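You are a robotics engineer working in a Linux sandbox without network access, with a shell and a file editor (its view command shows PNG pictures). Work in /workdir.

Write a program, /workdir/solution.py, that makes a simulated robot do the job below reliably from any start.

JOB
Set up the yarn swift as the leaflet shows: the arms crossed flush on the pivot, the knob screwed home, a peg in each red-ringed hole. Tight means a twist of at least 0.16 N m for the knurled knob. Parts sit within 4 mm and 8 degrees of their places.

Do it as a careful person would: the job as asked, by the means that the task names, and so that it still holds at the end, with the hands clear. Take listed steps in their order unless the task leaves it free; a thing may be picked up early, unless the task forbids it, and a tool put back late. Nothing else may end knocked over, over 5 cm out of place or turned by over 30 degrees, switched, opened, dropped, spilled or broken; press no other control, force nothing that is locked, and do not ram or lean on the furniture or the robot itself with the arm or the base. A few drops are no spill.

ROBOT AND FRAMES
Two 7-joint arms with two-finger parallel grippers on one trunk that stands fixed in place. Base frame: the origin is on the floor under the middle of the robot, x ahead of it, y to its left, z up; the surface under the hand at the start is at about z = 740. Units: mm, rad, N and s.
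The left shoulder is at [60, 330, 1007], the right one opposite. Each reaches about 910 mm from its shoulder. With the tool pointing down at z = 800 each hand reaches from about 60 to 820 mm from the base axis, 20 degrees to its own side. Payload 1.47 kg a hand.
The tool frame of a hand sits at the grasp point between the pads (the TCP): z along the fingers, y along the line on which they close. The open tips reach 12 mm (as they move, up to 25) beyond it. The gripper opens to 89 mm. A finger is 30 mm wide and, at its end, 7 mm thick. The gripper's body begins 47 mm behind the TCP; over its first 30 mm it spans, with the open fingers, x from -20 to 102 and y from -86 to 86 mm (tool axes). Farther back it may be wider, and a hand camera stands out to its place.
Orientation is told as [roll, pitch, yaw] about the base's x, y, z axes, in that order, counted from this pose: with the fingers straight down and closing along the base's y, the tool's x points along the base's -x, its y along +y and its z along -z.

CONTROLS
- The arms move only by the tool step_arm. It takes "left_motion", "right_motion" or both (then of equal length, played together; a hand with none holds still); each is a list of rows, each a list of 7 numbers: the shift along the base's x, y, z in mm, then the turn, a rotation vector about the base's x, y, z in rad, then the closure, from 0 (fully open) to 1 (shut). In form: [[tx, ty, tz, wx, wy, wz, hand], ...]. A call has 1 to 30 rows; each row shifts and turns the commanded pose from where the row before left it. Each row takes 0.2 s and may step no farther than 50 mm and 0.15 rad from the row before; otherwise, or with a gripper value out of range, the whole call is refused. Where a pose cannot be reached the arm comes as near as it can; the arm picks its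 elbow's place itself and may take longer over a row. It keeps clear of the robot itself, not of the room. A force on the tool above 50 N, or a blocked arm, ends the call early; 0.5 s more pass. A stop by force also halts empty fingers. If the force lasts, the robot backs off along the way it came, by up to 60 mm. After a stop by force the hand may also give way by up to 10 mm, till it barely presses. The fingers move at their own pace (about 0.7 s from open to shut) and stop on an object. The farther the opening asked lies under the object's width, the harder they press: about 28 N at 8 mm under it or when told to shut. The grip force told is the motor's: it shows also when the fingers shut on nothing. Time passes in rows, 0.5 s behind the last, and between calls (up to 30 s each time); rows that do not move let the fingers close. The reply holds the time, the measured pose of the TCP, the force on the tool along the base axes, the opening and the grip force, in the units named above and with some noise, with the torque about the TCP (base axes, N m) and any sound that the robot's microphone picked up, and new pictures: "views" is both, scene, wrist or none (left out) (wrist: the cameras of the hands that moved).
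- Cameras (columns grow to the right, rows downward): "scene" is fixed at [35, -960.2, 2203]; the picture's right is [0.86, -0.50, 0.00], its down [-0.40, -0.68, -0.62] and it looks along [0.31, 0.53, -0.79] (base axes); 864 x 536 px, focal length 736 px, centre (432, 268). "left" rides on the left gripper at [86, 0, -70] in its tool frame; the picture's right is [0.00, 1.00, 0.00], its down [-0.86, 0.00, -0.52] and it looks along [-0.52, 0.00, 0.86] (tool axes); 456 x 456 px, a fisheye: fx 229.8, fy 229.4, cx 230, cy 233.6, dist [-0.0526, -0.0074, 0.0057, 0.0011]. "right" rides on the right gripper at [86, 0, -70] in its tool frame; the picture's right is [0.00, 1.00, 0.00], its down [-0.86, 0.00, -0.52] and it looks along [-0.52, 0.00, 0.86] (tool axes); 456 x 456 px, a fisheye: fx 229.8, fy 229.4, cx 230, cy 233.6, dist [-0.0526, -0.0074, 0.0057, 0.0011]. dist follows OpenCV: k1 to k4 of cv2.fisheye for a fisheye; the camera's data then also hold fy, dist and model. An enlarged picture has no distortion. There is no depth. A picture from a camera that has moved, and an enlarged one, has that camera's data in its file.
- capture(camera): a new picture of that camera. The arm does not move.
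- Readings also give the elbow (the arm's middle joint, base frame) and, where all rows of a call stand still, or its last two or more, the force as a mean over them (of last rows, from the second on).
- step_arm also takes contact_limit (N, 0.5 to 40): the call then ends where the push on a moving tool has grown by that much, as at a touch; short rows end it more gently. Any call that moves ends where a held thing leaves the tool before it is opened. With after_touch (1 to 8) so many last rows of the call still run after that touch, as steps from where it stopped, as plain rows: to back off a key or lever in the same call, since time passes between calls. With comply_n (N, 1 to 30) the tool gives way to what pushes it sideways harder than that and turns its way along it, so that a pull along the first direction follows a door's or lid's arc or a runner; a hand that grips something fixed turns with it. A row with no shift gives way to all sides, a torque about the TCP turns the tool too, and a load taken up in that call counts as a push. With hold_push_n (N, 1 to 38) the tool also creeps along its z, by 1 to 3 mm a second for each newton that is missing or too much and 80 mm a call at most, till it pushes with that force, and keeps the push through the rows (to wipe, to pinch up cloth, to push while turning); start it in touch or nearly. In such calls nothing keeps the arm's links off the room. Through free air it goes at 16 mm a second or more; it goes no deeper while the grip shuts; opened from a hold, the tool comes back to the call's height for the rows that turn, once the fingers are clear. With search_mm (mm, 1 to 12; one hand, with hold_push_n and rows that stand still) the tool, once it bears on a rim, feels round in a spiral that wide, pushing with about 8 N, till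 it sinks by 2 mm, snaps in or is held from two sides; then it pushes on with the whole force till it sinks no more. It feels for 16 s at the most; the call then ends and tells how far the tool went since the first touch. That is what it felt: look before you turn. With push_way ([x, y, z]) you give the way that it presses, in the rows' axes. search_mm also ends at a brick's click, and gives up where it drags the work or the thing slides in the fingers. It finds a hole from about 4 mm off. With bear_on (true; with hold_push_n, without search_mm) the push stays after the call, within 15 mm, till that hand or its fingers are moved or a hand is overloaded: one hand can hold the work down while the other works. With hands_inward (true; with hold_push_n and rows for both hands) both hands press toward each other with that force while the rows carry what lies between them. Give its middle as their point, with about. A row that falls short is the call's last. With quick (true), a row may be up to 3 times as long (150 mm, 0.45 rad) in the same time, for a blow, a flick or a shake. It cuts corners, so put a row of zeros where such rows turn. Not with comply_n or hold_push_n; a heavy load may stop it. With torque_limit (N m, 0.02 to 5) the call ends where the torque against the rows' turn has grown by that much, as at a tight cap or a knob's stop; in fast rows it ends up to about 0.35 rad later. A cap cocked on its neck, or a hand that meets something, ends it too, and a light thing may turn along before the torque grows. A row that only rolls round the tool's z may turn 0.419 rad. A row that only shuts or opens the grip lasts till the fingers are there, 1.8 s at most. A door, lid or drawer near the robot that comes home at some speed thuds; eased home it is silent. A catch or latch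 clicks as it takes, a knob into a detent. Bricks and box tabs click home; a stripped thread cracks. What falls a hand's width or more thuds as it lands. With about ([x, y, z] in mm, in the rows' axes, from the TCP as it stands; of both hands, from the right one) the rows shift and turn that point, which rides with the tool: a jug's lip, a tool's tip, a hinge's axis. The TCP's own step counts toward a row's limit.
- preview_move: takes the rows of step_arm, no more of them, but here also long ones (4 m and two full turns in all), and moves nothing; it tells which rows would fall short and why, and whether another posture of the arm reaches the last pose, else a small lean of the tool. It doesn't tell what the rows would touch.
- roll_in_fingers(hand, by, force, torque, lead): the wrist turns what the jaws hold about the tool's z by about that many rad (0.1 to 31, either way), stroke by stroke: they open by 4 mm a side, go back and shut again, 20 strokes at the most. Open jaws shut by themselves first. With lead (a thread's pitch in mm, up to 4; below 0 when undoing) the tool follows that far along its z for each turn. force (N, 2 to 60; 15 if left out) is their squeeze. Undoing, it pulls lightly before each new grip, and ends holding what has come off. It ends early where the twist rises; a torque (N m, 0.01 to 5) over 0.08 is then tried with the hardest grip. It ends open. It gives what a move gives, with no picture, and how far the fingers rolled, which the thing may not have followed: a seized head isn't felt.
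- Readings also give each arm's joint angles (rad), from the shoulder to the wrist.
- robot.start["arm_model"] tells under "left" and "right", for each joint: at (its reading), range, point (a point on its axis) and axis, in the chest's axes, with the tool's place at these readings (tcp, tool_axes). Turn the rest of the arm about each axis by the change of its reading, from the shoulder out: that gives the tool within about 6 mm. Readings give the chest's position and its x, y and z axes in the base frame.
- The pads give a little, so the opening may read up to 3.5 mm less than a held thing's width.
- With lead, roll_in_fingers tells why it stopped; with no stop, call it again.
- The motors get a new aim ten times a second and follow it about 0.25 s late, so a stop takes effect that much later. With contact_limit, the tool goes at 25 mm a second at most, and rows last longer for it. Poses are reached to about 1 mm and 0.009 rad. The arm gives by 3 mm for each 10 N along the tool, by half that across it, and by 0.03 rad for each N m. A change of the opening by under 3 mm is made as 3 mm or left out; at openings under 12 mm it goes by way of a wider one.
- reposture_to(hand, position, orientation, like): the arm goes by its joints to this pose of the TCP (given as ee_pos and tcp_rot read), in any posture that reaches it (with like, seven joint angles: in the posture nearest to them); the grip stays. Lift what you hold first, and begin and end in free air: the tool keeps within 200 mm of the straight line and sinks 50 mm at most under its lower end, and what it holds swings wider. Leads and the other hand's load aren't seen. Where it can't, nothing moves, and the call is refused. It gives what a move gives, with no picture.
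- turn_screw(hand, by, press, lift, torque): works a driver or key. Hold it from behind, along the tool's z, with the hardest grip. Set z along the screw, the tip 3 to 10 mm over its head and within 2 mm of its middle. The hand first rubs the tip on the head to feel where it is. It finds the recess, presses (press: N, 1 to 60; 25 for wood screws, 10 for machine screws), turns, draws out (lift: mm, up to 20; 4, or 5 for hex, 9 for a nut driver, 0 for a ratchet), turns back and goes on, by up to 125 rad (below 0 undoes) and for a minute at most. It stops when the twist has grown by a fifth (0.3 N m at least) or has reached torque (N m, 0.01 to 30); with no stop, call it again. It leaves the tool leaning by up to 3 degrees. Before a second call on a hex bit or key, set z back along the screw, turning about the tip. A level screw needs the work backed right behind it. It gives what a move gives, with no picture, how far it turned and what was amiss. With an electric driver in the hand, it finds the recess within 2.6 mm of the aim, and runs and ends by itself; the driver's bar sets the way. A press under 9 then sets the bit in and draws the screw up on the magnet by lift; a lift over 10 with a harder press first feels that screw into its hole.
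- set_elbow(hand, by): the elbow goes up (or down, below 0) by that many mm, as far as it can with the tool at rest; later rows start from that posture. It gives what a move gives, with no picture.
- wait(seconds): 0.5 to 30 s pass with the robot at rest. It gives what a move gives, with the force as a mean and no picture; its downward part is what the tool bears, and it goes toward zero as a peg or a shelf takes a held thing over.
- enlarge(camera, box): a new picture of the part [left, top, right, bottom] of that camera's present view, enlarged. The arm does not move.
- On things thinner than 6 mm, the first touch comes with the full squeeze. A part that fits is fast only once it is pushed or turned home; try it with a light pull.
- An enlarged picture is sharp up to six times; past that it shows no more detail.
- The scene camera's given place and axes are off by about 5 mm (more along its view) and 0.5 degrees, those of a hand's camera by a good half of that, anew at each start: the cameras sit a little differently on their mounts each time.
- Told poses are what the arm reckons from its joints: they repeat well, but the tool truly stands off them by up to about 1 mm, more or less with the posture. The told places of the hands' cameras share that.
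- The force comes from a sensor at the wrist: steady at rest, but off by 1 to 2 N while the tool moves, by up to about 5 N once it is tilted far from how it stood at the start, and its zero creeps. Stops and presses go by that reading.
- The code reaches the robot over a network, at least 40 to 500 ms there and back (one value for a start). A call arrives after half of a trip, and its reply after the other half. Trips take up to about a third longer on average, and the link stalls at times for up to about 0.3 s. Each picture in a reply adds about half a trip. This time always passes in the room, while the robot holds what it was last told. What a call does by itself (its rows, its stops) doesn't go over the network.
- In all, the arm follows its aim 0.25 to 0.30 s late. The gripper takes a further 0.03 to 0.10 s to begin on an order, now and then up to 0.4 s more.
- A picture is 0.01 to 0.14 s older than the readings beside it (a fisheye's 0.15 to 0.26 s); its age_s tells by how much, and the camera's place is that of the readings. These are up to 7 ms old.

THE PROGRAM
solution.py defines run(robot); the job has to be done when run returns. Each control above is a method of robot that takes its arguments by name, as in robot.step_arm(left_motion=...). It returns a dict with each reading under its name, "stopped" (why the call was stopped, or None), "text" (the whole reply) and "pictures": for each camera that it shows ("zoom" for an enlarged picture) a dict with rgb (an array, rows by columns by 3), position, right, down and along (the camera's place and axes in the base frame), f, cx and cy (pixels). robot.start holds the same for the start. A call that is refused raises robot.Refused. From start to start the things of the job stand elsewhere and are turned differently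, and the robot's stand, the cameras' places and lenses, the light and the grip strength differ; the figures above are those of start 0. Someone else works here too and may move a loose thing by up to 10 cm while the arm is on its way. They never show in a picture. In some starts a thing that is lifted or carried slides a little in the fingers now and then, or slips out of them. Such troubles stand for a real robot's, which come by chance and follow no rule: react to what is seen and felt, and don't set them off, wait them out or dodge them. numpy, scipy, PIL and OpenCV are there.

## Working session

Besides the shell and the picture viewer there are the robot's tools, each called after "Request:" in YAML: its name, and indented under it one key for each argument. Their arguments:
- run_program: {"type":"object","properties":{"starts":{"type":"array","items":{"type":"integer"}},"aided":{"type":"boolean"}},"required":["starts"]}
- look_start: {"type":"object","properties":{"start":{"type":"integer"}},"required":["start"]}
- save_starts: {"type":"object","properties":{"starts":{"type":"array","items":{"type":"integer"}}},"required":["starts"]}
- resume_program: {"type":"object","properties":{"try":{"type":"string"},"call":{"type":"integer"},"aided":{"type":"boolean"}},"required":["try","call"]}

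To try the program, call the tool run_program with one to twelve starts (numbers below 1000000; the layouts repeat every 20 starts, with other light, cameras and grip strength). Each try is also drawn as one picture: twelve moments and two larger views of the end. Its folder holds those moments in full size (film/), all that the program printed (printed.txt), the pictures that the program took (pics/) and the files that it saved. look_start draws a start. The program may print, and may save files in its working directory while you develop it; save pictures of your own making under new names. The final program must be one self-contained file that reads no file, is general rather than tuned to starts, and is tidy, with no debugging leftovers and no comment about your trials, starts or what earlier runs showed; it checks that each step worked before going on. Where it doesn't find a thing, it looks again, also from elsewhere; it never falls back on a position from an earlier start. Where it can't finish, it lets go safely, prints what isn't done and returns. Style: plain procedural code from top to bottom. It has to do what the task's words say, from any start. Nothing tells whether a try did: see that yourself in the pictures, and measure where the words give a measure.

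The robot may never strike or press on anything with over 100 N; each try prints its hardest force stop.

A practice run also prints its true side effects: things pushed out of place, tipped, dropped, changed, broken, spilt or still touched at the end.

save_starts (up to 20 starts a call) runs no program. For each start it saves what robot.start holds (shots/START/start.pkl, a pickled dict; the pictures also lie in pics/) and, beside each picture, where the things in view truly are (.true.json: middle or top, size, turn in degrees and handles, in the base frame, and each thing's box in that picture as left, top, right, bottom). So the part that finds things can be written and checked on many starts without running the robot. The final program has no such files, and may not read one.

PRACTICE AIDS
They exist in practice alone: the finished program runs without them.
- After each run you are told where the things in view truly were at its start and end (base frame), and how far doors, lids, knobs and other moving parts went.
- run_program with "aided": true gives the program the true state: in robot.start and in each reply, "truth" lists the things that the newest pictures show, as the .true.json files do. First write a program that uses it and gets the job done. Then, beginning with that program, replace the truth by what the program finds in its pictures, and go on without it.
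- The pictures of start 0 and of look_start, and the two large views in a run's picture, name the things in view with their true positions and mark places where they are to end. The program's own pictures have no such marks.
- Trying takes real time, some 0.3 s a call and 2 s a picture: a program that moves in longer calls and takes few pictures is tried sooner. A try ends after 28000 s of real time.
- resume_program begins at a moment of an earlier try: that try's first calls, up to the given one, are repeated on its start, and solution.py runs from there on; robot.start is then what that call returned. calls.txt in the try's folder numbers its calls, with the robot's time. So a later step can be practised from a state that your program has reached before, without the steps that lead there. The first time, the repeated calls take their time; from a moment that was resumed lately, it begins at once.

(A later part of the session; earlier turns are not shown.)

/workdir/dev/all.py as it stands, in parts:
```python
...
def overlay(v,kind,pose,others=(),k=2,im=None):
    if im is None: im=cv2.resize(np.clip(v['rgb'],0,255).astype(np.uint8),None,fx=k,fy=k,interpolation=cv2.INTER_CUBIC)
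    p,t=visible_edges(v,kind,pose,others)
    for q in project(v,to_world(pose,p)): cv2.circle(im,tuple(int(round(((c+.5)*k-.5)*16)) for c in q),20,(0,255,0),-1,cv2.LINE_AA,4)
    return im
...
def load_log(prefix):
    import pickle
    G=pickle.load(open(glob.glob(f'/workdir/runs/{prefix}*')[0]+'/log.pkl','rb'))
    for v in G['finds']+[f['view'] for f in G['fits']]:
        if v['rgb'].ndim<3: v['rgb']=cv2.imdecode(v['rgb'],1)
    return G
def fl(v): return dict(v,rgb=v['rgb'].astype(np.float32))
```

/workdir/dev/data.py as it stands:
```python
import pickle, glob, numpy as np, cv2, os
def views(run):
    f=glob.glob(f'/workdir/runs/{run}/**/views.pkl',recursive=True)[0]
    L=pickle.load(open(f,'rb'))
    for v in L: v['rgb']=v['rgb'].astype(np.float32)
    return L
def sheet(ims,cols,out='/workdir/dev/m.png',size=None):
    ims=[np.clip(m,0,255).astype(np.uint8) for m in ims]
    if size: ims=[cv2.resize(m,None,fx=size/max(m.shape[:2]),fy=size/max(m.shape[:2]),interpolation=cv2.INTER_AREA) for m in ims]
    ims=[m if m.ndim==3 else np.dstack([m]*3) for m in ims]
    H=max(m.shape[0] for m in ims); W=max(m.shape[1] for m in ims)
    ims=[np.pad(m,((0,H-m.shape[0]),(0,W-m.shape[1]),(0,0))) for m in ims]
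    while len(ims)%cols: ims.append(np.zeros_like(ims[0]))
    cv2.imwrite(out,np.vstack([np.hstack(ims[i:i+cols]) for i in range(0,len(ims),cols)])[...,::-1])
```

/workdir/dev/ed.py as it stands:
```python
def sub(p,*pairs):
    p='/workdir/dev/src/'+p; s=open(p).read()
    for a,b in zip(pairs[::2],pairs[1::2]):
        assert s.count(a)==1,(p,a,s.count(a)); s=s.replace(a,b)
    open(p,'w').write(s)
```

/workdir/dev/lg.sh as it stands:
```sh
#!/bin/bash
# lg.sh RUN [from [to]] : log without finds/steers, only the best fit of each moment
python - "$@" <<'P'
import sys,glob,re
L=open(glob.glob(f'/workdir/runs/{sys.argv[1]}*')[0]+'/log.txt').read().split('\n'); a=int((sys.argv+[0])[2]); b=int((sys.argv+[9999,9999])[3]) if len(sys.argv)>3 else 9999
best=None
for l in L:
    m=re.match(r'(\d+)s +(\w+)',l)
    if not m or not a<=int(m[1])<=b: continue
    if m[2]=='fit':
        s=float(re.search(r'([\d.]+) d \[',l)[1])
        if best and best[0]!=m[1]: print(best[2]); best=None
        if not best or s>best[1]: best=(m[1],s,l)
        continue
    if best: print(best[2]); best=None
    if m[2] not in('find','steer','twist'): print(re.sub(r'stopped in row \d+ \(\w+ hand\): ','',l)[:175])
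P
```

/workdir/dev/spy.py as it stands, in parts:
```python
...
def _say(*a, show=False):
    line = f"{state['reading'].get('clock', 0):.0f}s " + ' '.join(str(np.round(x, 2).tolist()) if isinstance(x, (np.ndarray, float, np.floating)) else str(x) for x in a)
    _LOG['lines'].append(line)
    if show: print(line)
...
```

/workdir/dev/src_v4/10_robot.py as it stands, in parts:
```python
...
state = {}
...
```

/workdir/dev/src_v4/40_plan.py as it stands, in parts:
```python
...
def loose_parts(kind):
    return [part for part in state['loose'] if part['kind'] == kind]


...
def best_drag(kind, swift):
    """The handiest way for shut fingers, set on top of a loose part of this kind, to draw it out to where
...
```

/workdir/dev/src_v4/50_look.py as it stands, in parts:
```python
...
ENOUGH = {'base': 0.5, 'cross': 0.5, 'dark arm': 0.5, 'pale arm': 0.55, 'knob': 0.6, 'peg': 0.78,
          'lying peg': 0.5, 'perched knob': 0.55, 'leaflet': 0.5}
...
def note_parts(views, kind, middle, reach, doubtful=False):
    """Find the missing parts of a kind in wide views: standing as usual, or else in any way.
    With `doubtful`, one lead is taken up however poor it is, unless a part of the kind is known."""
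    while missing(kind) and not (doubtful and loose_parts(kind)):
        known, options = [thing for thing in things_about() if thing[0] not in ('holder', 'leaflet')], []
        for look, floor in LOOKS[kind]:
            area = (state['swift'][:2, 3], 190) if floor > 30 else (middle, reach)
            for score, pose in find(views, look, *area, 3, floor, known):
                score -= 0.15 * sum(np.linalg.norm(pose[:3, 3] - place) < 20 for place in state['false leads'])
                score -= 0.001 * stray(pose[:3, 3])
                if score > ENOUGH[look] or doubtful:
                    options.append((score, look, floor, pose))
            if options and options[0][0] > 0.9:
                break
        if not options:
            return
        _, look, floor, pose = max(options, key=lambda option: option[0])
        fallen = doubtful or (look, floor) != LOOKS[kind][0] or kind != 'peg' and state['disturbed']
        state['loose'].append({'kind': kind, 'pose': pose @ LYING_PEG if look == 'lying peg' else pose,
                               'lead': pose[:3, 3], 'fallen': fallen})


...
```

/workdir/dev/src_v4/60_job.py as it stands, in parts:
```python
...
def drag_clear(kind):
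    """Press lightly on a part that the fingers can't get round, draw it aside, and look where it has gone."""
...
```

```bash
cd /workdir/dev; ./lg.sh 046_start256 625 950 | cut -c1-190 | head -70; cat spy.py
```

```text
625s  grip right 21.6 [-0.3, -0.4, 0.1] [0.11, -0.14, 0.08, 2.54, 0.0, 0.74, -0.08]
627s pick True peg right lean (0, 0) w 21.6 F 28.0 twist 0.08
632s DROPPED peg [393.1, -246.5, 912.6]
634s TROUBLE in sight_seat the peg slipped out of the fingers [393.1, -246.5, 912.6]
752s survey 33 [605.0, -116.0] [('peg', True, 701, -38, 795)]
777s  fit 148 peg  0.85 d [-6.76, 5.68, 0.0] [-0.12, -0.26, 0.0] at [694.6, -32.49, 795.0]
777s examined peg True [694.68, -32.47, 794.98] up [0.01, -0.0, 1.0]
789s  fit 154 peg  0.88 d [-2.23, 0.16, -0.18] [-0.39, 0.54, 0.0] at [691.69, -32.85, 794.79]
796s  grip left 21.6 [0.5, 0.3, 0.9] [-0.09, 0.87, 0.86, 1.37, -0.69, 0.8, 0.06]
797s pick True peg left lean (0.4, 0) w 21.6 F 27.9 twist -0.31
800s  fit 160 peg held 0.5 d [1.08, 0.79, -2.33] [-5.74, 4.17, 0.0] at [495.93, -165.4, 830.78]
802s  fit 172 peg held 0.52 d [0.15, 0.32, 1.87] [-1.48, -0.11, -0.0] at [474.42, -155.06, 842.28]
804s  fit 182 peg held 0.56 d [1.01, 0.77, -2.54] [-6.46, 4.87, -0.0] at [498.23, -165.24, 830.81]
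804s TROUBLE in sight_seat the peg and its place could not be made out [500.4, -185.0, 937.4]
807s  fit 198 peg held 0.92 d [-0.42, -0.52, -0.61] [-5.31, 4.91, -0.0] at [510.61, -165.85, 855.27]
824s  stop left the force on the tool changed by as muc [639.1, 46.4, 849.2]
824s  lower True at [0.35, -0.58, -0.02] F [0.5, 0.1, 1.2]
865s survey 13 [602.0, -119.0] [('peg', False, 638, 37, 747)]
879s  fit 199 peg  0.93 d [3.96, 3.1, -6.81] [-0.14, -0.17, 0.0] at [642.19, 39.9, 740.19]
885s  grip right 21.6 [-0.2, -0.4, -0.4] [0.41, 0.76, 0.27, 1.36, -0.39, 0.9, 0.81]
886s pick True peg right lean (0.2, 0) w 21.6 F 28.1 twist -0.61
890s  fit 200 peg held 0.93 d [0.11, 0.36, -0.14] [-0.22, 0.02, -0.0] at [501.62, -191.73, 828.25]
898s  stop right the force on the tool changed by as mu [517.5, -201.3, 903.0]
898s  lower True at [-0.34, 0.27, -1.89] F [-0.6, -0.2, 0.3]
903s  fit 202 peg  0.89 d [0.53, 0.84, -0.55] [-0.12, -0.08, -0.0] at [519.65, -202.66, 794.45]
903s sits peg True
922s  fit 203 peg  0.85 d [-2.63, -1.07, -0.74] [0.0, 0.09, 0.0] at [518.6, -203.31, 794.26]
922s sits peg True
922s  fit 205 peg  0.1 d [-1.13, 1.27, -2.47] [1.19, -1.94, -0.0] at [696.59, -24.75, 790.63]
932s  fit 207 peg  0.36 d [-2.84, -1.36, 6.0] [-1.3, -2.05, 0.0] at [709.81, -30.34, 802.36]
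942s  fit 209 peg  0.26 d [2.48, -0.46, 0.47] [-1.56, -7.1, 0.0] at [719.45, -17.47, 796.74]
942s sits peg False
942s  fit 210 peg  0.81 d [-0.53, -1.24, 0.22] [0.02, 0.0, 0.0] at [693.3, -204.84, 795.22]
942s sits peg True
942s  fit 211 peg  0.95 d [-2.97, -0.81, 1.42] [-0.01, 0.3, 0.0] at [522.35, -30.6, 796.42]
942s sits peg True
942s TROUBLE in mount no loose peg was found [637.5, -14.0, 993.0]


# ---- development only
import pickle, traceback
_LOG = {'fits': [], 'finds': [], 'lines': []}
def _say(*a, show=False):
    line = f"{state['reading'].get('clock', 0):.0f}s " + ' '.join(str(np.round(x, 2).tolist()) if isinstance(x, (np.ndarray, float, np.floating)) else str(x) for x in a)
    _LOG['lines'].append(line)
    if show: print(line)
def _slim(v):
    if 'slim' not in v:
        v['slim'] = dict({k: x for k, x in v.items() if k != 'colours'}, rgb=cv2.imencode('.jpg', v['rgb'].astype(np.uint8), [cv2.IMWRITE_JPEG_QUALITY, 98, cv2.IMWRITE_JPEG_SAMPLING_FACTOR, cv2.IMWRITE_JPEG_SAMPLING_FACTOR_444])[1], held=v['held'] and dict(v['held']))
    return v['slim']
def _wrap(name, after):
    f = globals()[name]
    def g(*a, **k):
        try:
            r = f(*a, **k)
        except Trouble as t:
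            if not getattr(t, 'said', 0): _say('TROUBLE in', name, t, state['busy'] and tool_pose(state['busy'])[:3, 3]); t.said = 1
            raise
        after(r, *a, **k); return r
    globals()[name] = g
def _fit(r, view, kind, guess, spread, pivot=(0, 0, 0), others=()):
    _LOG['fits'].append(dict(view=_slim(view), kind=kind, guess=guess, spread=spread, pivot=pivot, others=others, pose=r[0], share=r[1], rings=dict(state['rings']), truth=_TR[-1]))
    _say(' fit', len(_LOG['fits']) - 1, kind, 'held' if view['held'] and view['held']['kind'] == kind else '', r[1], 'd', to_local(guess, to_world(r[0], pivot)) - pivot, np.degrees(turn_vector(guess[:3, :3].T @ r[0][:3, :3])), 'at', r[0][:3, 3])
_wrap('fit', _fit)
_wrap('capture', lambda r, h: _LOG['finds'].append(dict(_slim(r), truth=_TR[-1], clock=state['reading'].get('clock'))))
_wrap('find', lambda r, v, k, *a, **kw: _say(' find', k, int(r[0][1][2, 3] - TABLE), 'views to', len(_LOG['finds']), [(round(s, 2), int(p[0, 3]), int(p[1, 3])) for s, p in r[:2]]))
_wrap('calibrate_on', lambda r, h, k, p: _say('calibrate', h, k, h in state['calibrated'], state['camera error'][h][:3, 3]))
_wrap('roomiest_cross', lambda r: _say('cross', np.degrees(bearing(r[:3, 0]))))
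_wrap('spin_cross', lambda r, a: _say('spun', a, 'now', np.degrees(bearing(state['swift'][:3, 0])), show=True))
_wrap('relay', lambda r, k, s: _say('relayed', k, r, show=r))
_wrap('drag_clear', lambda r, k: _say('pushed', k, show=True))
_wrap('best_drag', lambda r, k, s: s is state['swift'] and r[2] and _say('drag plan', r[2], r[3][:3, 3], r[3][:3, 0], r[4]))
_wrap('examine', lambda r, p: _say('examined', p['kind'], not p['fallen'], p['pose'][:3, 3], 'up', p['pose'][2, :3]))
_wrap('survey', lambda r, v: _say('survey', len(v), state['swift'][:2, 3], [(p['kind'], p['fallen'], *np.round(p['pose'][:3, 3]).astype(int).tolist()) for p in state['loose']]))
_wrap('knob_twist', lambda r, h, m: _say(' twist', r))
_wrap('pick_up', lambda r, p, h, g, l: _say('pick', r, p['kind'], h, 'lean', l, 'w', read(h, 'width'), 'F', read(h, 'gripper_force'), 'twist', wrist_twist(h)))
_wrap('steer', lambda r, h, g, point=(0, 0, 0), **k: _say(' steer', to_world(tool_pose(h), point) - to_world(g, point)))
_wrap('lower_in', lambda r, h, put, *a: _say(' lower', r, 'at', tool_pose(h)[:3, 3] - put[:3, 3], 'F', read(h, 'wrist_force')))
_wrap('wiggle_in', lambda r, h, put: _say(' wiggle', r, 'at', tool_pose(h)[:3, 3] - put[:3, 3], 'F', read(h, 'wrist_force')))
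_wrap('play', lambda r, h, p, **k: r and _say(' stop', h, r[:70], tool_pose(h)[:3, 3]))
_wrap('sits_right', lambda r, h, k, s, **kw: _say('sits', k, r))
for _n in ('go', 'travel', 'sight_seat', 'set_in', 'mount', 'screw_home', 'recover', 'ring_seats', 'get_ready'): _wrap(_n, lambda r, *a, **k: None)
_TR = [None]
_run = run
_DONE, _STOP, _BEFORE = [], None, None
class _Proxy:
    def __init__(s, r): s._r = r; s.start = r.start
    def __getattr__(s, n): return getattr(s._r, n)
class _Enough(Exception): pass
_connect, _mount, _screw, _ready = connect, mount, screw_home, get_ready
def connect(robot):
    _connect(robot); state['mounted'] += [(k, SEATS[k]) for k in _DONE if k in SEATS]; state['disturbed'] = robot.start['clock'] > 1
def get_ready():
    _ready()
    if _BEFORE: _BEFORE()
def mount(kind, seat):
    if kind not in _DONE: _mount(kind, seat)
    if kind == _STOP: raise _Enough()
def screw_home():
    if 'tight' not in _DONE: _screw()
_wrap('hand_over', lambda r, g: _say('handed over', g, show=True))
_wrap('meeting', lambda r, *a: _say('meeting', r[0][:3, 3], r[1][:3, 3]))
_wrap('grip', lambda r, h, k, w: k != 'knob' and _say(' grip', h, read(h, 'width'), read(h, 'wrist_force'), read(h, 'joint angles')))
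def run(robot):
    robot = _Proxy(robot)
    if 'left' not in robot.start['pictures'] or 'right' not in robot.start['pictures']:
        robot.start = dict(robot.start, pictures={h: robot.capture(camera=h)['pictures'][h] for h in HANDS}, arm_model={h: {'point': [0, [60, y, 0]]} for h, y in zip(HANDS, (330, -330))})
        robot.start.setdefault('chest position', [0, 0, 1007]); robot.start.setdefault('chest axes', np.eye(3))
    for n in ('capture', 'enlarge'):
        def w(f=getattr(robot, n), **k):
            r = f(**k); _TR.append(r.get('truth')); return r
        setattr(robot, n, w)
    try:
        _run(robot)
    except _Enough:
        pass
    except Exception:
        _say(traceback.format_exc()[-300:], show=True); _say(traceback.format_exc()[-1500:])
    pickle.dump(_LOG, open('log.pkl', 'wb')); open('log.txt', 'w').write('\n'.join(_LOG['lines']) + '\n')
```

```bash
cd /workdir/dev; export OMP_NUM_THREADS=1; cat all.py; cat tfit.py | head -30
```

```text
import glob
from data import *
for _f in sorted(glob.glob('/workdir/dev/src/*.py')): exec(compile(open(_f).read(),_f,'exec'))
RUNS=[os.path.basename(r) for r in sorted(glob.glob('/workdir/runs/01[01]_*'))]
np.set_printoptions(precision=2,suppress=True,linewidth=170)
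def overlay(v,kind,pose,others=(),k=2,im=None):
    if im is None: im=cv2.resize(np.clip(v['rgb'],0,255).astype(np.uint8),None,fx=k,fy=k,interpolation=cv2.INTER_CUBIC)
    p,t=visible_edges(v,kind,pose,others)
    for q in project(v,to_world(pose,p)): cv2.circle(im,tuple(int(round(((c+.5)*k-.5)*16)) for c in q),20,(0,255,0),-1,cv2.LINE_AA,4)
    return im
def true_pose(v,name,near=None):
    l=[t for t in v['truth'] if t['name']==name]
    if not l: return None
    t=l[0] if near is None else min(l,key=lambda t:np.linalg.norm(np.array(t['centre'][:2])-near[:2]))
    return frame([*t['centre'][:2],t['foot_top_z'][0]],turn(UP*np.radians(t['yaw'])))
KIND={'swift base':'base','dark swift arm':'dark arm','pale swift arm':'pale arm','knurled knob':'knob','yarn peg':'peg'}
state['rings']={'dark arm':[-122,122],'pale arm':[-122,122]}

def load_log(prefix):
    import pickle
    G=pickle.load(open(glob.glob(f'/workdir/runs/{prefix}*')[0]+'/log.pkl','rb'))
    for v in G['finds']+[f['view'] for f in G['fits']]:
        if v['rgb'].ndim<3: v['rgb']=cv2.imdecode(v['rgb'],1)
    return G
def fl(v): return dict(v,rgb=v['rgb'].astype(np.float32))
from all import *
import pickle,sys,time
rng=np.random.default_rng(1); res={}; t0=time.time(); n=0
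for run in sys.argv[2:]:
    G=pickle.load(open(glob.glob(f'/workdir/runs/{run}*')[0]+'/log.pkl','rb'))
    for i,f in enumerate(G['fits']):
        if f['share']<0.65 or i%2: continue
        v=dict(f['view']); v['rgb']=v['rgb'].astype(np.float32); state['rings']=f['rings']; piv=np.array(f['pivot'],float)
        d=rng.normal(size=6)*np.array(f['spread'])*[1,1,.5,.5,.5,.7]*float(sys.argv[1])
        p,s=fit(v,f['kind'],nudged(f['pose'],d,piv),f['spread'],f['pivot'],f['others']); n+=1
        e=np.linalg.norm((to_world(p,piv)-to_world(f['pose'],piv))[:2])
        res.setdefault(f['kind'],[]).append((e,s,f['share']))
for k,r in res.items():
    r=np.array(r); bad=(r[:,1]<r[:,2]-0.08)
    print(k,len(r),'bad',bad.sum(),'shares of bad',r[bad,1],'err of bad',r[bad,0],'max err good',r[~bad,0].max().round(2))
print((time.time()-t0)/n,'s per fit')
```

```bash
cd /workdir/dev; export OMP_NUM_THREADS=1; cat > sf.py <<'E'
# sf.py RUN:idx ... -> m.png overlay of logged fits
from all import *
import sys
ims=[]; cache={}
for a in sys.argv[1:]:
    run,i=a.split(':'); G=cache.get(run) or cache.setdefault(run,load_log(run)); f=G['fits'][int(i)]; v=fl(f['view']); state['rings']=f['rings']
    im=overlay(v,f['kind'],f['pose'],f['others'],k=1); im=cv2.resize(im,(480,480)); cv2.putText(im,f"{a} {f['share']:.2f}",(5,18),0,0.55,(255,255,0),1); ims.append(im)
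while len(ims)%3: ims.append(ims[0]*0)
cv2.imwrite('m.png',np.vstack([np.hstack(ims[i:i+3]) for i in range(0,len(ims),3)])[...,::-1])
E
python sf.py 046_start255:264 046_start255:281 046_start255:293 046_start256:160 046_start256:182 046_start256:198
# how often held-peg fits are poor over all runs
for r in ../runs/04[0-6]_*; do grep -H "held" $r/log.txt 2>/dev/null; done | python -c "
import sys,re,collections
B={}
for l in sys.stdin:
    m=re.match(r'\.\./runs/(\w+)/log.txt:(\d+)s +fit \d+ (.+?) held ([\d.]+)',l)
    if m: k=(m[1],int(m[2]),m[3]); B[k]=max(B.get(k,0),float(m[4]))
for kind in ('dark arm','pale arm','knob','peg'):
    s=sorted((v,k) for k,v in B.items() if k[2]==kind); print(kind,len(s),[(v,k[0],k[1]) for v,k in s[:12]])
"
```

```text
dark arm 53 [(0.88, '040_start112', 111), (0.88, '041_start203', 109), (0.89, '041_start212', 92), (0.89, '045_start249', 128), (0.9, '040_start116', 109), (0.9, '040_start120', 96), (0.9, '045_start252', 107), (0.91, '043_start231', 207), (0.91, '046_start252', 106), (0.92, '040_start113', 177), (0.92, '040_start125', 98), (0.92, '043_start221', 120)]
pale arm 54 [(0.75, '045_start252', 218), (0.77, '045_start248', 166), (0.78, '046_start252', 140), (0.8, '041_start203', 142), (0.8, '043_start223', 215), (0.82, '046_start254', 160), (0.84, '040_start112', 149), (0.84, '040_start120', 127), (0.84, '040_start121', 136), (0.84, '041_start212', 124), (0.84, '045_start243', 158), (0.85, '045_start249', 179)]
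knob 48 [(0.74, '045_start241', 296), (0.75, '040_start119', 169), (0.75, '041_start206', 187), (0.75, '041_start210', 184), (0.76, '041_start214', 206), (0.76, '045_start245', 295), (0.76, '046_start259', 252), (0.77, '040_start115', 185), (0.77, '040_start116', 192), (0.77, '040_start121', 182), (0.77, '041_start204', 211), (0.77, '043_start231', 431)]
peg 215 [(0.5, '046_start256', 800), (0.52, '046_start256', 802), (0.54, '043_start223', 985), (0.54, '046_start255', 1264), (0.55, '046_start255', 1259), (0.55, '046_start255', 1261), (0.56, '046_start256', 804), (0.57, '046_start255', 1257), (0.76, '046_start251', 684), (0.78, '045_start241', 603), (0.8, '043_start223', 734), (0.8, '043_start223', 910)]
```

View /workdir/dev/m.png

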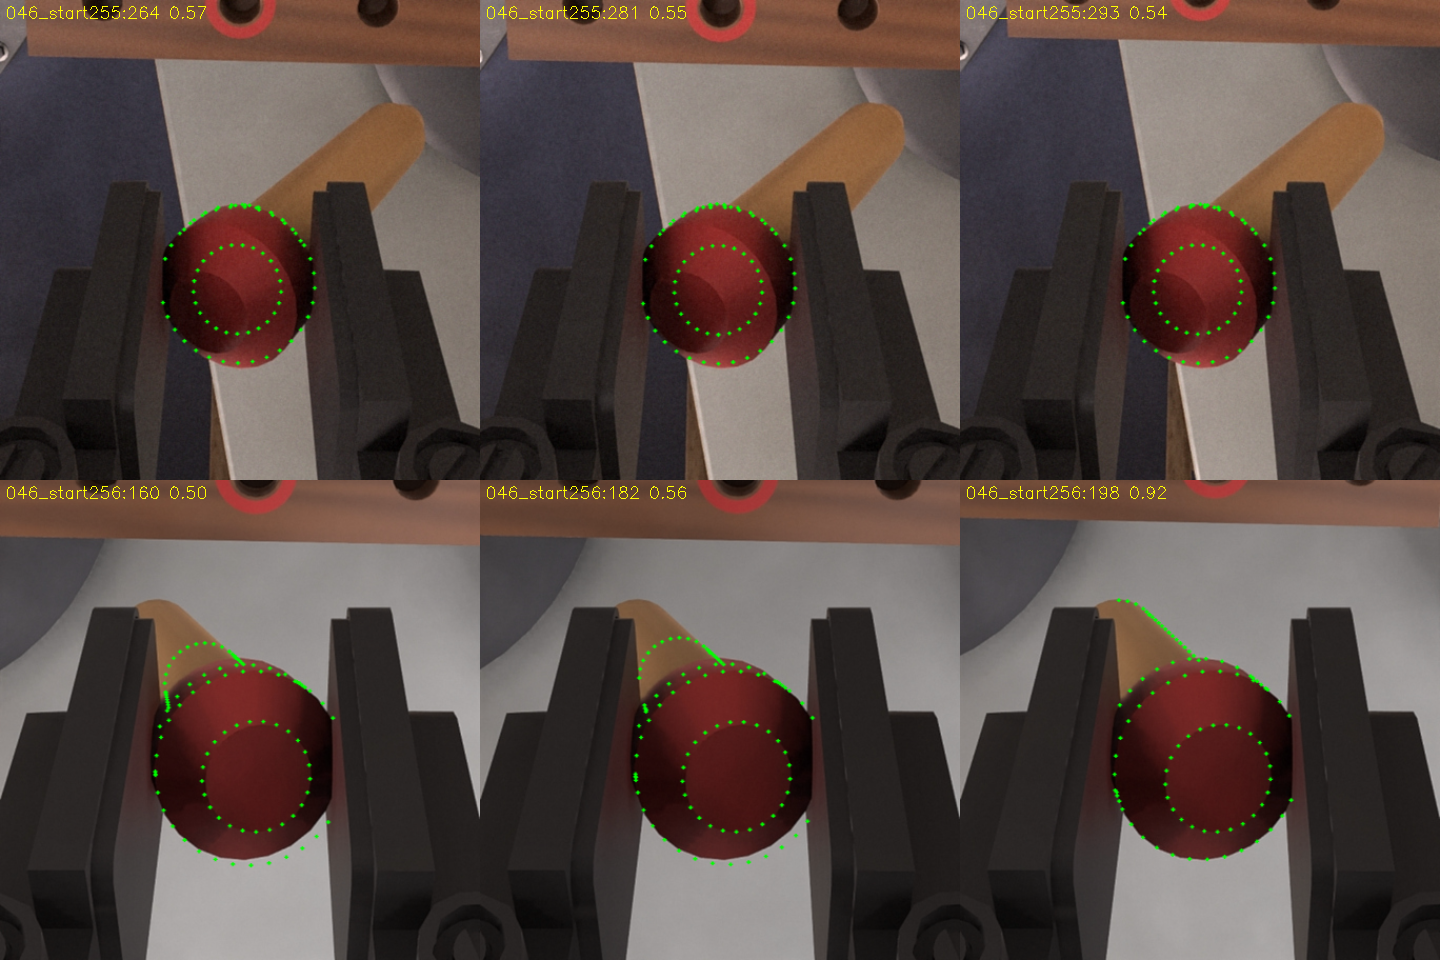

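```bash
cd /workdir/dev; export OMP_NUM_THREADS=1
python - <<'E'
from ed import sub
sub('50_look.py',
"""                if score > ENOUGH[look] or doubtful:
""",
"""                is_new = all(other != kind or np.linalg.norm((pose - place)[:3, 3]) > 30 for other, place in known)
                if is_new and (score > ENOUGH[look] or doubtful):
""")
E
cat > fdrag.py <<'E'
print('''
_examine, _FD = examine, set()
def examine(part):
    _examine(part)
    k = part['kind']
    if not part['fallen'] and k not in _FD and any(p is part for p in state['loose']):
        keep = state['loose']; state['loose'] = [p for p in keep if p['kind'] != k or p is part]
        c = best_drag(k, state['swift'])[0]; rest = [p for p in keep if p['kind'] == k and p is not part]
        _say('drag cost', k, c, part['pose'][:3, 3], part['pose'][:3, 2], show=True)
        state['loose'] = keep
        if np.isfinite(c):
            _FD.add(k); _lp = loose_parts
            globals()['loose_parts'] = lambda kind: [part] if kind == k and any(p is part for p in state['loose']) else _lp(kind)
            try: drag_clear(k)
            finally: globals()['loose_parts'] = _lp
            for p in loose_parts(k):
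                if p['fallen']: _examine(p); _say('after drag', k, p['pose'][:3, 3], p['pose'][:3, 2], show=True)
''')
E
awk 'length>120{print FILENAME": "FNR}' src/*.py; timeout 300 python mock.py drop 0 6 | tail -5; ./build.sh dev "$(python rdrops.py kg; python fdrag.py)"
```

```text
......1972 ../solution.py
```

Request:
run_program:
  starts: [251,252,242,253,244,247]

```text
start 251: the program ran to its end; ended at 1025 s after 528 calls; force stops 0; side effects: none; picture: runs/047_start251/film.png
truly, at the start (base frame, mm): swift base middle [578.0, 55.0, 781.0], turned 64.0 degrees; dark swift arm middle [514.0, 208.0, 749.0], turned -4.0 degrees; pale swift arm middle [670.0, 379.0, 749.0], turned 162.0 degrees; yarn peg middle [483.0, -97.0, 800.0], turned -90.0 degrees; yarn peg middle [535.0, -97.0, 800.0], turned -90.0 degrees; yarn peg middle [587.0, -97.0, 800.0], turned -90.0 degrees; yarn peg middle [639.0, -97.0, 800.0], turned -90.0 degrees; knurled knob middle [656.0, -171.0, 751.0], turned -16.0 degrees; peg holder middle [561.0, -97.0, 750.0], turned -90.0 degrees; knob nut middle [408.0, 488.0, 752.0], turned -90.0 degrees
truly, at the end (base frame, mm): swift base middle [578.0, 55.0, 781.0], turned 64.0 degrees; dark swift arm middle [578.0, 56.0, 799.0], turned 54.0 degrees; pale swift arm middle [578.0, 56.0, 799.0], turned 146.0 degrees; yarn peg middle [649.0, 154.0, 848.0], turned -125.0 degrees; yarn peg middle [567.0, -46.0, 750.0], turned -83.0 degrees; yarn peg middle [477.0, 125.0, 848.0], turned -35.0 degrees; yarn peg middle [506.0, -43.0, 848.0], turned 23.0 degrees; knurled knob middle [578.0, 55.0, 820.0], turned 58.0 degrees; knob nut middle [408.0, 550.0, 752.0], turned -90.0 degrees; basket handle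 middle [413.0, 710.0, 757.0], turned -90.0 degrees; knob nut middle [408.0, 488.0, 752.0], turned -90.0 degrees; felt carrot middle [413.0, 869.0, 798.0], turned -90.0 degrees; felt carrot middle [413.0, 925.0, 798.0], turned -90.0 degrees
Trouble: the knob slipped out of the fingers.
238s drag cost knob 0.53 [663.47, -137.71, 749.59] [-0.25, -0.72, 0.64]
269s pushed knob
278s after drag knob [667.44, -135.07, 744.45] [-0.06, -0.37, 0.93]
Trouble: the peg slipped out of the fingers.
609s drag cost peg inf [513.5, -42.92, 747.27] [0.99, 0.12, 0.04]
679s spun 0.3 now 55.0
716s pushed peg
721s drag cost peg inf [514.32, -51.79, 747.69] [0.99, 0.12, 0.03]
Trouble: no hand can bring the peg to its place.
778s drag cost peg inf [514.57, -51.8, 747.71] [0.99, 0.12, 0.03]
Trouble: no hand can bring the peg to its place.
836s drag cost peg inf [514.49, -52.05, 748.02] [0.99, 0.12, 0.03]
Trouble: no hand can bring the peg to its place.
896s drag cost peg inf [514.62, -51.82, 747.72] [0.99, 0.12, 0.03]
Trouble: no hand can bring the peg to its place.
955s drag cost peg inf [514.74, -51.94, 747.88] [0.99, 0.11, 0.03]
Trouble: no hand can bring the peg to its place.
1013s drag cost peg inf [514.34, -52.16, 747.95] [0.99, 0.12, 0.03]
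Trouble: no hand can bring the peg to its place.
Giving up: still in trouble after 6 attempts.
Not done: 1 peg not in place.

start 252: the program ran to its end; ended at 935 s after 460 calls; force stops 0; side effects: none; picture: runs/047_start252/film.png
truly, at the start (base frame, mm): swift base middle [548.0, 367.0, 781.0], turned -159.0 degrees; dark swift arm middle [301.0, 635.0, 749.0], turned -144.0 degrees; pale swift arm middle [447.0, 550.0, 749.0], turned 39.0 degrees; yarn peg middle [614.0, 215.0, 800.0], turned -48.0 degrees; yarn peg middle [653.0, 250.0, 800.0], turned -48.0 degrees; yarn peg middle [691.0, 285.0, 800.0], turned -48.0 degrees; yarn peg middle [730.0, 319.0, 800.0], turned -48.0 degrees; knurled knob middle [630.0, 504.0, 751.0], turned 40.0 degrees; leaflet middle [758.0, 676.0, 873.0], turned -42.0 degrees; knob nut middle [120.0, 669.0, 752.0], turned -45.0 degrees; peg holder middle [672.0, 267.0, 750.0], turned -48.0 degrees
truly, at the end (base frame, mm): swift base middle [509.0, 302.0, 781.0], turned -160.0 degrees; dark swift arm middle [509.0, 303.0, 799.0], turned -149.0 degrees; pale swift arm middle [509.0, 303.0, 799.0], turned -60.0 degrees; yarn peg middle [405.0, 239.0, 848.0], turned -137.0 degrees; yarn peg middle [448.0, 408.0, 848.0], turned -75.0 degrees; yarn peg middle [571.0, 197.0, 848.0], turned -63.0 degrees; yarn peg middle [614.0, 366.0, 848.0], turned -72.0 degrees; knurled knob middle [509.0, 302.0, 820.0], turned 52.0 degrees; knob nut middle [120.0, 669.0, 752.0], turned -45.0 degrees; knob nut middle [76.0, 713.0, 752.0], turned -45.0 degrees; basket hoop middle [203.0, 812.0, 747.0], turned 45.0 degrees
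Trouble: the pale arm slipped out of the fingers.
221s drag cost pale arm -4.73 [449.21, 537.14, 742.27] [-0.04, 0.06, 1.0]
251s pushed pale arm
254s after drag pale arm [429.68, 524.6, 742.18] [-0.05, 0.06, 1.0]
298s drag cost knob -5.78 [630.66, 503.88, 740.18] [0.0, -0.0, 1.0]
322s pushed knob
325s after drag knob [630.52, 503.77, 740.09] [0.01, -0.0, 1.0]
Trouble: the knob slipped out of the fingers.
Trouble: the peg slipped out of the fingers.
789s drag cost peg inf [654.93, 361.55, 763.83] [0.66, -0.75, 0.07]
818s spun 0.15 now 29.79
858s relayed peg True
861s drag cost peg inf [600.78, 387.46, 749.18] [-0.01, 1.0, 0.01]
The yarn swift is set up.

start 242: the program ran to its end; ended at 950 s after 444 calls; force stops 0; side effects: none; picture: runs/047_start242/film.png
truly, at the start (base frame, mm): swift base middle [461.0, -2.0, 781.0], turned 8.0 degrees; dark swift arm middle [530.0, 259.0, 749.0], turned -176.0 degrees; pale swift arm middle [497.0, 163.0, 749.0], turned 11.0 degrees; yarn peg middle [314.0, -159.0, 800.0], turned -125.0 degrees; yarn peg middle [356.0, -189.0, 800.0], turned -125.0 degrees; yarn peg middle [399.0, -219.0, 800.0], turned -125.0 degrees; yarn peg middle [441.0, -249.0, 800.0], turned -125.0 degrees; knurled knob middle [645.0, -211.0, 751.0], turned -24.0 degrees; peg holder middle [377.0, -204.0, 750.0], turned -125.0 degrees; knob nut middle [358.0, 438.0, 752.0], turned -90.0 degrees; basket hoop middle [518.0, 480.0, 747.0], turned 0.0 degrees; knob nut middle [358.0, 500.0, 752.0], turned -90.0 degrees
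truly, at the end (base frame, mm): swift base middle [461.0, -2.0, 781.0], turned 8.0 degrees; dark swift arm middle [461.0, -3.0, 799.0], turned 173.0 degrees; pale swift arm middle [461.0, -3.0, 799.0], turned 85.0 degrees; yarn peg middle [450.0, -124.0, 848.0], turned -46.0 degrees; yarn peg middle [340.0, 12.0, 848.0], turned -81.0 degrees; yarn peg middle [583.0, -16.0, 848.0], turned -20.0 degrees; yarn peg middle [473.0, 119.0, 848.0], turned -62.0 degrees; knurled knob middle [461.0, -2.0, 820.0], turned 136.0 degrees; basket handle middle [363.0, 660.0, 757.0], turned -90.0 degrees; knob nut middle [358.0, 500.0, 752.0], turned -90.0 degrees; felt carrot middle [363.0, 819.0, 798.0], turned -90.0 degrees; knob nut middle [358.0, 438.0, 752.0], turned -90.0 degrees; basket base middle [513.0, 685.0, 816.0], turned -90.0 degrees; carrot holder middle [363.0, 875.0, 750.0], turned -90.0 degrees; yellow picket middle [462.0, 874.0, 791.0], turned -90.0 degrees; basket hoop middle [518.0, 480.0, 747.0], turned 0.0 degrees
Trouble: the knob slipped out of the fingers.
253s drag cost knob -4.17 [575.88, -102.93, 763.54] [-0.01, -0.0, -1.0]
282s pushed knob
285s after drag knob [578.61, -125.67, 763.43] [-0.01, -0.0, -1.0]
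327s relayed knob True
369s relayed knob True
Trouble: the peg slipped out of the fingers.
638s drag cost peg inf [320.33, -53.35, 747.85] [0.95, -0.32, 0.02]
783s spun 0.15 now 174.18
826s relayed peg True
829s drag cost peg -4.33 [359.58, 67.24, 748.08] [0.0, 1.0, 0.03]
868s pushed peg
871s after drag peg [345.43, 68.19, 747.6] [0.01, 1.0, 0.02]
The yarn swift is set up.

start 253: the program ran to its end; ended at 1213 s after 574 calls; force stops 0; side effects: none; picture: runs/047_start253/film.png
truly, at the start (base frame, mm): swift base middle [546.0, 6.0, 781.0], turned 177.0 degrees; dark swift arm middle [553.0, 141.0, 749.0], turned -1.0 degrees; pale swift arm middle [617.0, 266.0, 749.0], turned -4.0 degrees; yarn peg middle [391.0, -311.0, 800.0], turned -92.0 degrees; yarn peg middle [443.0, -312.0, 800.0], turned -92.0 degrees; yarn peg middle [495.0, -314.0, 800.0], turned -92.0 degrees; yarn peg middle [547.0, -315.0, 800.0], turned -92.0 degrees; knurled knob middle [418.0, -200.0, 751.0], turned -41.0 degrees; peg holder middle [469.0, -313.0, 750.0], turned -92.0 degrees; knob nut middle [408.0, 388.0, 752.0], turned -90.0 degrees; knob nut middle [408.0, 450.0, 752.0], turned -90.0 degrees; basket hoop middle [568.0, 430.0, 747.0], turned 0.0 degrees
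truly, at the end (base frame, mm): swift base middle [546.0, 6.0, 781.0], turned 177.0 degrees; dark swift arm middle [547.0, 6.0, 799.0], turned -52.0 degrees; pale swift arm middle [547.0, 6.0, 799.0], turned 38.0 degrees; yarn peg middle [643.0, 82.0, 848.0], turned -100.0 degrees; yarn peg middle [451.0, -69.0, 848.0], turned 116.0 degrees; yarn peg middle [623.0, -90.0, 848.0], turned -54.0 degrees; yarn peg middle [472.0, 103.0, 848.0], turned -54.0 degrees; knurled knob middle [546.0, 6.0, 820.0], turned 17.0 degrees; felt carrot middle [413.0, 769.0, 798.0], turned -90.0 degrees; basket handle middle [413.0, 610.0, 757.0], turned -90.0 degrees; felt carrot middle [413.0, 825.0, 798.0], turned -90.0 degrees; knob nut middle [408.0, 450.0, 752.0], turned -90.0 degrees; carrot holder middle [413.0, 825.0, 750.0], turned -90.0 degrees; knob nut middle [408.0, 388.0, 752.0], turned -90.0 degrees; yellow picket middle [512.0, 824.0, 791.0], turned -90.0 degrees; basket base middle [563.0, 635.0, 816.0], turned -90.0 degrees
Trouble: the pale arm slipped out of the fingers.
205s drag cost pale arm -4.72 [616.18, 264.51, 738.86] [0.0, 0.02, 1.0]
242s pushed pale arm
245s after drag pale arm [618.13, 277.96, 740.06] [0.0, -0.0, 1.0]
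332s drag cost knob -2.69 [418.74, -199.75, 738.9] [0.01, -0.0, 1.0]
356s pushed knob
360s after drag knob [418.18, -199.87, 739.92] [-0.0, -0.0, 1.0]
Trouble: the knob slipped out of the fingers.
493s relayed knob True
Trouble: the peg slipped out of the fingers.
924s drag cost peg -5.13 [438.43, -206.74, 748.01] [0.92, -0.4, 0.03]
952s pushed peg
955s after drag peg [442.89, -196.33, 748.31] [0.92, -0.4, 0.02]
Trouble: the peg and its place could not be made out.
The yarn swift is set up.

start 244: the program ran to its end; ended at 773 s after 355 calls; force stops 0; side effects: none; picture: runs/047_start244/film.png
truly, at the start (base frame, mm): swift base middle [475.0, -150.0, 781.0], turned -53.0 degrees; dark swift arm middle [505.0, 112.0, 749.0], turned 4.0 degrees; pale swift arm middle [561.0, 213.0, 749.0], turned -4.0 degrees; yarn peg middle [316.0, -364.0, 800.0], turned -91.0 degrees; yarn peg middle [368.0, -364.0, 800.0], turned -91.0 degrees; yarn peg middle [420.0, -365.0, 800.0], turned -91.0 degrees; yarn peg middle [472.0, -365.0, 800.0], turned -91.0 degrees; knurled knob middle [562.0, -322.0, 751.0], turned 92.0 degrees; peg holder middle [394.0, -364.0, 750.0], turned -91.0 degrees; leaflet middle [814.0, -83.0, 873.0], turned -92.0 degrees; knob nut middle [358.0, 338.0, 752.0], turned -90.0 degrees; basket hoop middle [518.0, 380.0, 747.0], turned 0.0 degrees
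truly, at the end (base frame, mm): swift base middle [475.0, -150.0, 781.0], turned -53.0 degrees; dark swift arm middle [475.0, -151.0, 799.0], turned -127.0 degrees; pale swift arm middle [475.0, -151.0, 799.0], turned -37.0 degrees; yarn peg middle [402.0, -248.0, 848.0], turned 75.0 degrees; yarn peg middle [573.0, -224.0, 848.0], turned -38.0 degrees; yarn peg middle [377.0, -78.0, 848.0], turned -54.0 degrees; yarn peg middle [549.0, -54.0, 848.0], turned -128.0 degrees; knurled knob middle [475.0, -150.0, 820.0], turned 108.0 degrees; felt carrot middle [363.0, 719.0, 798.0], turned -90.0 degrees; felt carrot middle [363.0, 775.0, 798.0], turned -90.0 degrees; basket handle middle [363.0, 560.0, 757.0], turned -90.0 degrees; carrot holder middle [363.0, 775.0, 750.0], turned -90.0 degrees; yellow picket middle [462.0, 774.0, 791.0], turned -90.0 degrees; knob nut middle [358.0, 400.0, 752.0], turned -90.0 degrees; basket base middle [513.0, 585.0, 816.0], turned -90.0 degrees; yellow picket middle [506.0, 774.0, 791.0], turned -90.0 degrees
Trouble: the knob slipped out of the fingers.
285s drag cost knob -5.54 [542.89, -309.42, 739.51] [0.0, 0.01, 1.0]
310s pushed knob
314s after drag knob [543.07, -309.53, 740.3] [-0.0, 0.01, 1.0]
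Trouble: the peg slipped out of the fingers.
701s drag cost peg inf [334.24, -291.38, 764.77] [0.03, -1.0, 0.07]
The yarn swift is set up.

start 247: the program ran to its end; ended at 669 s after 351 calls; force stops 0; side effects: none; picture: runs/047_start247/film.png
truly, at the start (base frame, mm): swift base middle [646.0, -89.0, 781.0], turned -30.0 degrees; dark swift arm middle [572.0, 131.0, 749.0], turned 1.0 degrees; pale swift arm middle [553.0, 211.0, 749.0], turned 4.0 degrees; yarn peg middle [464.0, -275.0, 800.0], turned -102.0 degrees; yarn peg middle [515.0, -286.0, 800.0], turned -102.0 degrees; yarn peg middle [566.0, -297.0, 800.0], turned -102.0 degrees; yarn peg middle [616.0, -308.0, 800.0], turned -102.0 degrees; knurled knob middle [698.0, -281.0, 751.0], turned 80.0 degrees; peg holder middle [540.0, -291.0, 750.0], turned -102.0 degrees; knob nut middle [458.0, 338.0, 752.0], turned -90.0 degrees; knob nut middle [458.0, 400.0, 752.0], turned -90.0 degrees; basket hoop middle [618.0, 380.0, 747.0], turned 0.0 degrees
truly, at the end (base frame, mm): swift base middle [645.0, -89.0, 781.0], turned -30.0 degrees; dark swift arm middle [646.0, -89.0, 799.0], turned 45.0 degrees; pale swift arm middle [646.0, -89.0, 799.0], turned -46.0 degrees; yarn peg middle [733.0, -3.0, 848.0], turned -104.0 degrees; yarn peg middle [732.0, -177.0, 848.0], turned -131.0 degrees; yarn peg middle [560.0, -175.0, 848.0], turned 98.0 degrees; yarn peg middle [561.0, -2.0, 848.0], turned -43.0 degrees; knurled knob middle [645.0, -89.0, 820.0], turned 100.0 degrees; felt carrot middle [463.0, 719.0, 798.0], turned -90.0 degrees; felt carrot middle [463.0, 775.0, 798.0], turned -90.0 degrees; basket handle middle [463.0, 560.0, 757.0], turned -90.0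 degrees; carrot holder middle [463.0, 775.0, 750.0], turned -90.0 degrees; knob nut middle [458.0, 400.0, 752.0], turned -90.0 degrees; yellow picket middle [562.0, 774.0, 791.0], turned -90.0 degrees
Trouble: the knob slipped out of the fingers.
231s drag cost knob -5.24 [682.03, -253.13, 739.69] [0.01, -0.0, 1.0]
258s pushed knob
261s after drag knob [691.56, -228.79, 739.75] [0.01, 0.01, 1.0]
Trouble: the peg slipped out of the fingers.
579s drag cost peg inf [761.18, -245.32, 747.49] [-0.72, -0.7, 0.04]
The yarn swift is set up.
```

```bash
cd /workdir/dev; export OMP_NUM_THREADS=1; ./lg.sh 047_start244 284 315 | cut -c1-170; echo; ./lg.sh 047_start247 230 262 | cut -c1-170; echo; ./lg.sh 047_start253 950 1130 | cut -c1-170
```

```text
285s  fit 17 knob  0.85 d [-2.09, -1.32, -0.49] [-0.3, 0.07, 0.0] at [542.89, -309.4, 739.51]
285s examined knob True [542.89, -309.42, 739.51] up [-0.0, -0.01, 1.0]
285s drag plan right [542.91, -309.34, 797.77] [0.84, 0.54, 0.0] [21.84, 14.11, 0.0]
285s drag cost knob -5.54 [542.89, -309.42, 739.51] [0.0, 0.01, 1.0]
285s drag plan right [542.91, -309.34, 797.77] [0.84, 0.54, 0.0] [21.84, 14.11, 0.0]
310s pushed knob
314s  fit 70 knob  0.89 d [-2.9, -0.01, 0.21] [-0.28, -0.05, 0.0] at [543.02, -309.43, 740.21]
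314s examined knob True [543.07, -309.53, 740.3] up [0.0, -0.01, 1.0]
314s after drag knob [543.07, -309.53, 740.3] [-0.0, 0.01, 1.0]

231s  fit 16 knob  0.83 d [-0.87, -2.17, -0.35] [0.11, 0.35, 0.0] at [682.04, -253.14, 739.65]
231s examined knob True [682.03, -253.13, 739.69] up [-0.01, 0.0, 1.0]
231s drag plan right [682.12, -253.16, 797.94] [0.34, 0.94, 0.0] [8.72, 24.49, 0.0]
231s drag cost knob -5.24 [682.03, -253.13, 739.69] [0.01, -0.0, 1.0]
231s drag plan right [682.12, -253.16, 797.94] [0.34, 0.94, 0.0] [8.72, 24.49, 0.0]
245s  stop right the force on the tool changed by as mu [682.4, -252.9, 788.4]
258s pushed knob
261s  fit 69 knob  0.88 d [-2.47, 0.45, -0.25] [-0.29, 0.33, -0.0] at [691.56, -228.79, 739.75]
261s examined knob True [691.56, -228.79, 739.75] up [-0.01, -0.01, 1.0]
261s after drag knob [691.56, -228.79, 739.75] [0.01, 0.01, 1.0]

952s pushed peg
955s  fit 336 peg  0.83 d [-0.09, 1.38, 0.34] [-0.01, -0.61, 0.0] at [442.89, -196.35, 748.18]
955s examined peg True [442.89, -196.33, 748.31] up [1.0, 0.0, 0.02]
955s after drag peg [442.89, -196.33, 748.31] [0.92, -0.4, 0.02]
959s  fit 342 peg  0.92 d [0.31, -0.35, 0.32] [-0.11, 0.61, -0.0] at [443.4, -196.01, 747.78]
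967s  grip right 21.6 [0.2, 0.8, -0.2] [0.01, 0.7, 0.08, 1.64, 0.21, 1.3, 0.39]
968s pick True peg right lean (1.0, 0) w 21.6 F 28.0 twist -0.48
974s  fit 343 peg held 0.91 d [0.28, 0.44, 0.15] [-0.3, 0.08, 0.0] at [429.58, -41.03, 829.63]
991s  fit 346 peg held 0.9 d [-0.08, -0.05, -0.4] [0.03, 0.01, -0.0] at [433.27, -40.64, 828.05]
1007s  fit 349 peg held 0.85 d [-0.05, 0.02, -0.25] [-0.02, 3.81, 0.0] at [439.19, -46.97, 829.91]
1024s  fit 352 peg held 0.86 d [0.1, 0.01, 0.1] [0.02, 0.01, -0.0] at [433.86, -42.04, 829.4]
1041s  fit 355 peg held 0.88 d [0.04, -0.0, -0.11] [-0.01, 0.02, -0.0] at [434.21, -42.89, 829.2]
1058s  fit 358 peg held 0.91 d [-0.14, -0.02, -2.14] [-0.03, 1.72, -0.0] at [435.46, -44.17, 826.14]
1070s TROUBLE in sight_seat the peg and its place could not be made out [550.6, 8.4, 1009.9]
1070s  fit 361 peg held 0.9 d [-0.0, 0.03, -0.07] [0.1, 2.01, -0.0] at [480.97, 22.42, 924.58]
1083s  stop right the force on the tool changed by as mu [496.3, -200.3, 769.5]
1083s  lower True at [0.45, -0.39, -0.03] F [0.1, 0.7, 0.0]
```

```bash
cd /workdir/dev; export OMP_NUM_THREADS=1; awk -F's ' '$1>=968 && $1<=1072' ../runs/047_start253/log.txt | cut -c1-170 | head -40; python sf.py 047_start253:344 047_start253:345 047_start253:347 047_start253:350 047_start253:353 047_start253:359
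```

```text
968s pick True peg right lean (1.0, 0) w 21.6 F 28.0 twist -0.48
974s  fit 343 peg held 0.91 d [0.28, 0.44, 0.15] [-0.3, 0.08, 0.0] at [429.58, -41.03, 829.63]
974s  fit 344 pale arm  0.0 d [-0.0, 0.0, 0.0] [0.0, 0.0, 0.0] at [548.0, 7.0, 790.0]
974s  fit 345 pale arm  0.0 d [-0.0, 0.0, 0.0] [0.0, 0.0, 0.0] at [548.0, 7.0, 790.0]
986s  find cross 0 views to 67 [(0.79, 551, 7)]
991s  fit 346 peg held 0.9 d [-0.08, -0.05, -0.4] [0.03, 0.01, -0.0] at [433.27, -40.64, 828.05]
991s  fit 347 pale arm  0.0 d [-0.0, 0.0, 0.0] [0.0, 0.0, 0.0] at [551.0, 7.0, 790.0]
991s  fit 348 pale arm  0.0 d [-0.0, 0.0, 0.0] [0.0, 0.0, 0.0] at [551.0, 7.0, 790.0]
1003s  find cross 0 views to 70 [(0.78, 551, 7)]
1007s  fit 349 peg held 0.85 d [-0.05, 0.02, -0.25] [-0.02, 3.81, 0.0] at [439.19, -46.97, 829.91]
1007s  fit 350 pale arm  0.0 d [-0.0, 0.0, 0.0] [0.0, 0.0, 0.0] at [551.0, 7.0, 790.0]
1007s  fit 351 pale arm  0.0 d [-0.0, 0.0, 0.0] [0.0, 0.0, 0.0] at [551.0, 7.0, 790.0]
1020s  find cross 0 views to 73 [(0.78, 551, 7)]
1024s  fit 352 peg held 0.86 d [0.1, 0.01, 0.1] [0.02, 0.01, -0.0] at [433.86, -42.04, 829.4]
1024s  fit 353 pale arm  0.0 d [-0.0, -3.4, -0.26] [-0.01, 0.01, -0.19] at [549.14, 9.35, 789.75]
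1024s  fit 354 pale arm  0.0 d [-0.0, 0.0, -0.0] [0.0, 0.0, 0.0] at [549.14, 9.35, 789.75]
1037s  find cross 0 views to 76 [(0.79, 551, 7)]
1041s  fit 355 peg held 0.88 d [0.04, -0.0, -0.11] [-0.01, 0.02, -0.0] at [434.21, -42.89, 829.2]
1041s  fit 356 pale arm  0.0 d [0.0, -3.53, -0.26] [-0.01, 0.01, -0.19] at [549.06, 9.45, 789.75]
1041s  fit 357 pale arm  0.0 d [0.0, -0.0, 0.0] [0.0, 0.0, 0.0] at [549.06, 9.45, 789.75]
1054s  find cross 0 views to 79 [(0.79, 551, 7)]
1058s  fit 358 peg held 0.91 d [-0.14, -0.02, -2.14] [-0.03, 1.72, -0.0] at [435.46, -44.17, 826.14]
1058s  fit 359 pale arm  0.0 d [-0.0, -3.92, -0.3] [-0.01, 0.0, -0.09] at [548.69, 9.92, 789.71]
1058s  fit 360 pale arm  0.0 d [-0.0, 0.0, 0.0] [0.0, 0.0, 0.0] at [548.69, 9.92, 789.71]
1070s  find cross 0 views to 82 [(0.78, 551, 7)]
1070s TROUBLE in sight_seat the peg and its place could not be made out [550.6, 8.4, 1009.9]
1070s  fit 361 peg held 0.9 d [-0.0, 0.03, -0.07] [0.1, 2.01, -0.0] at [480.97, 22.42, 924.58]
```

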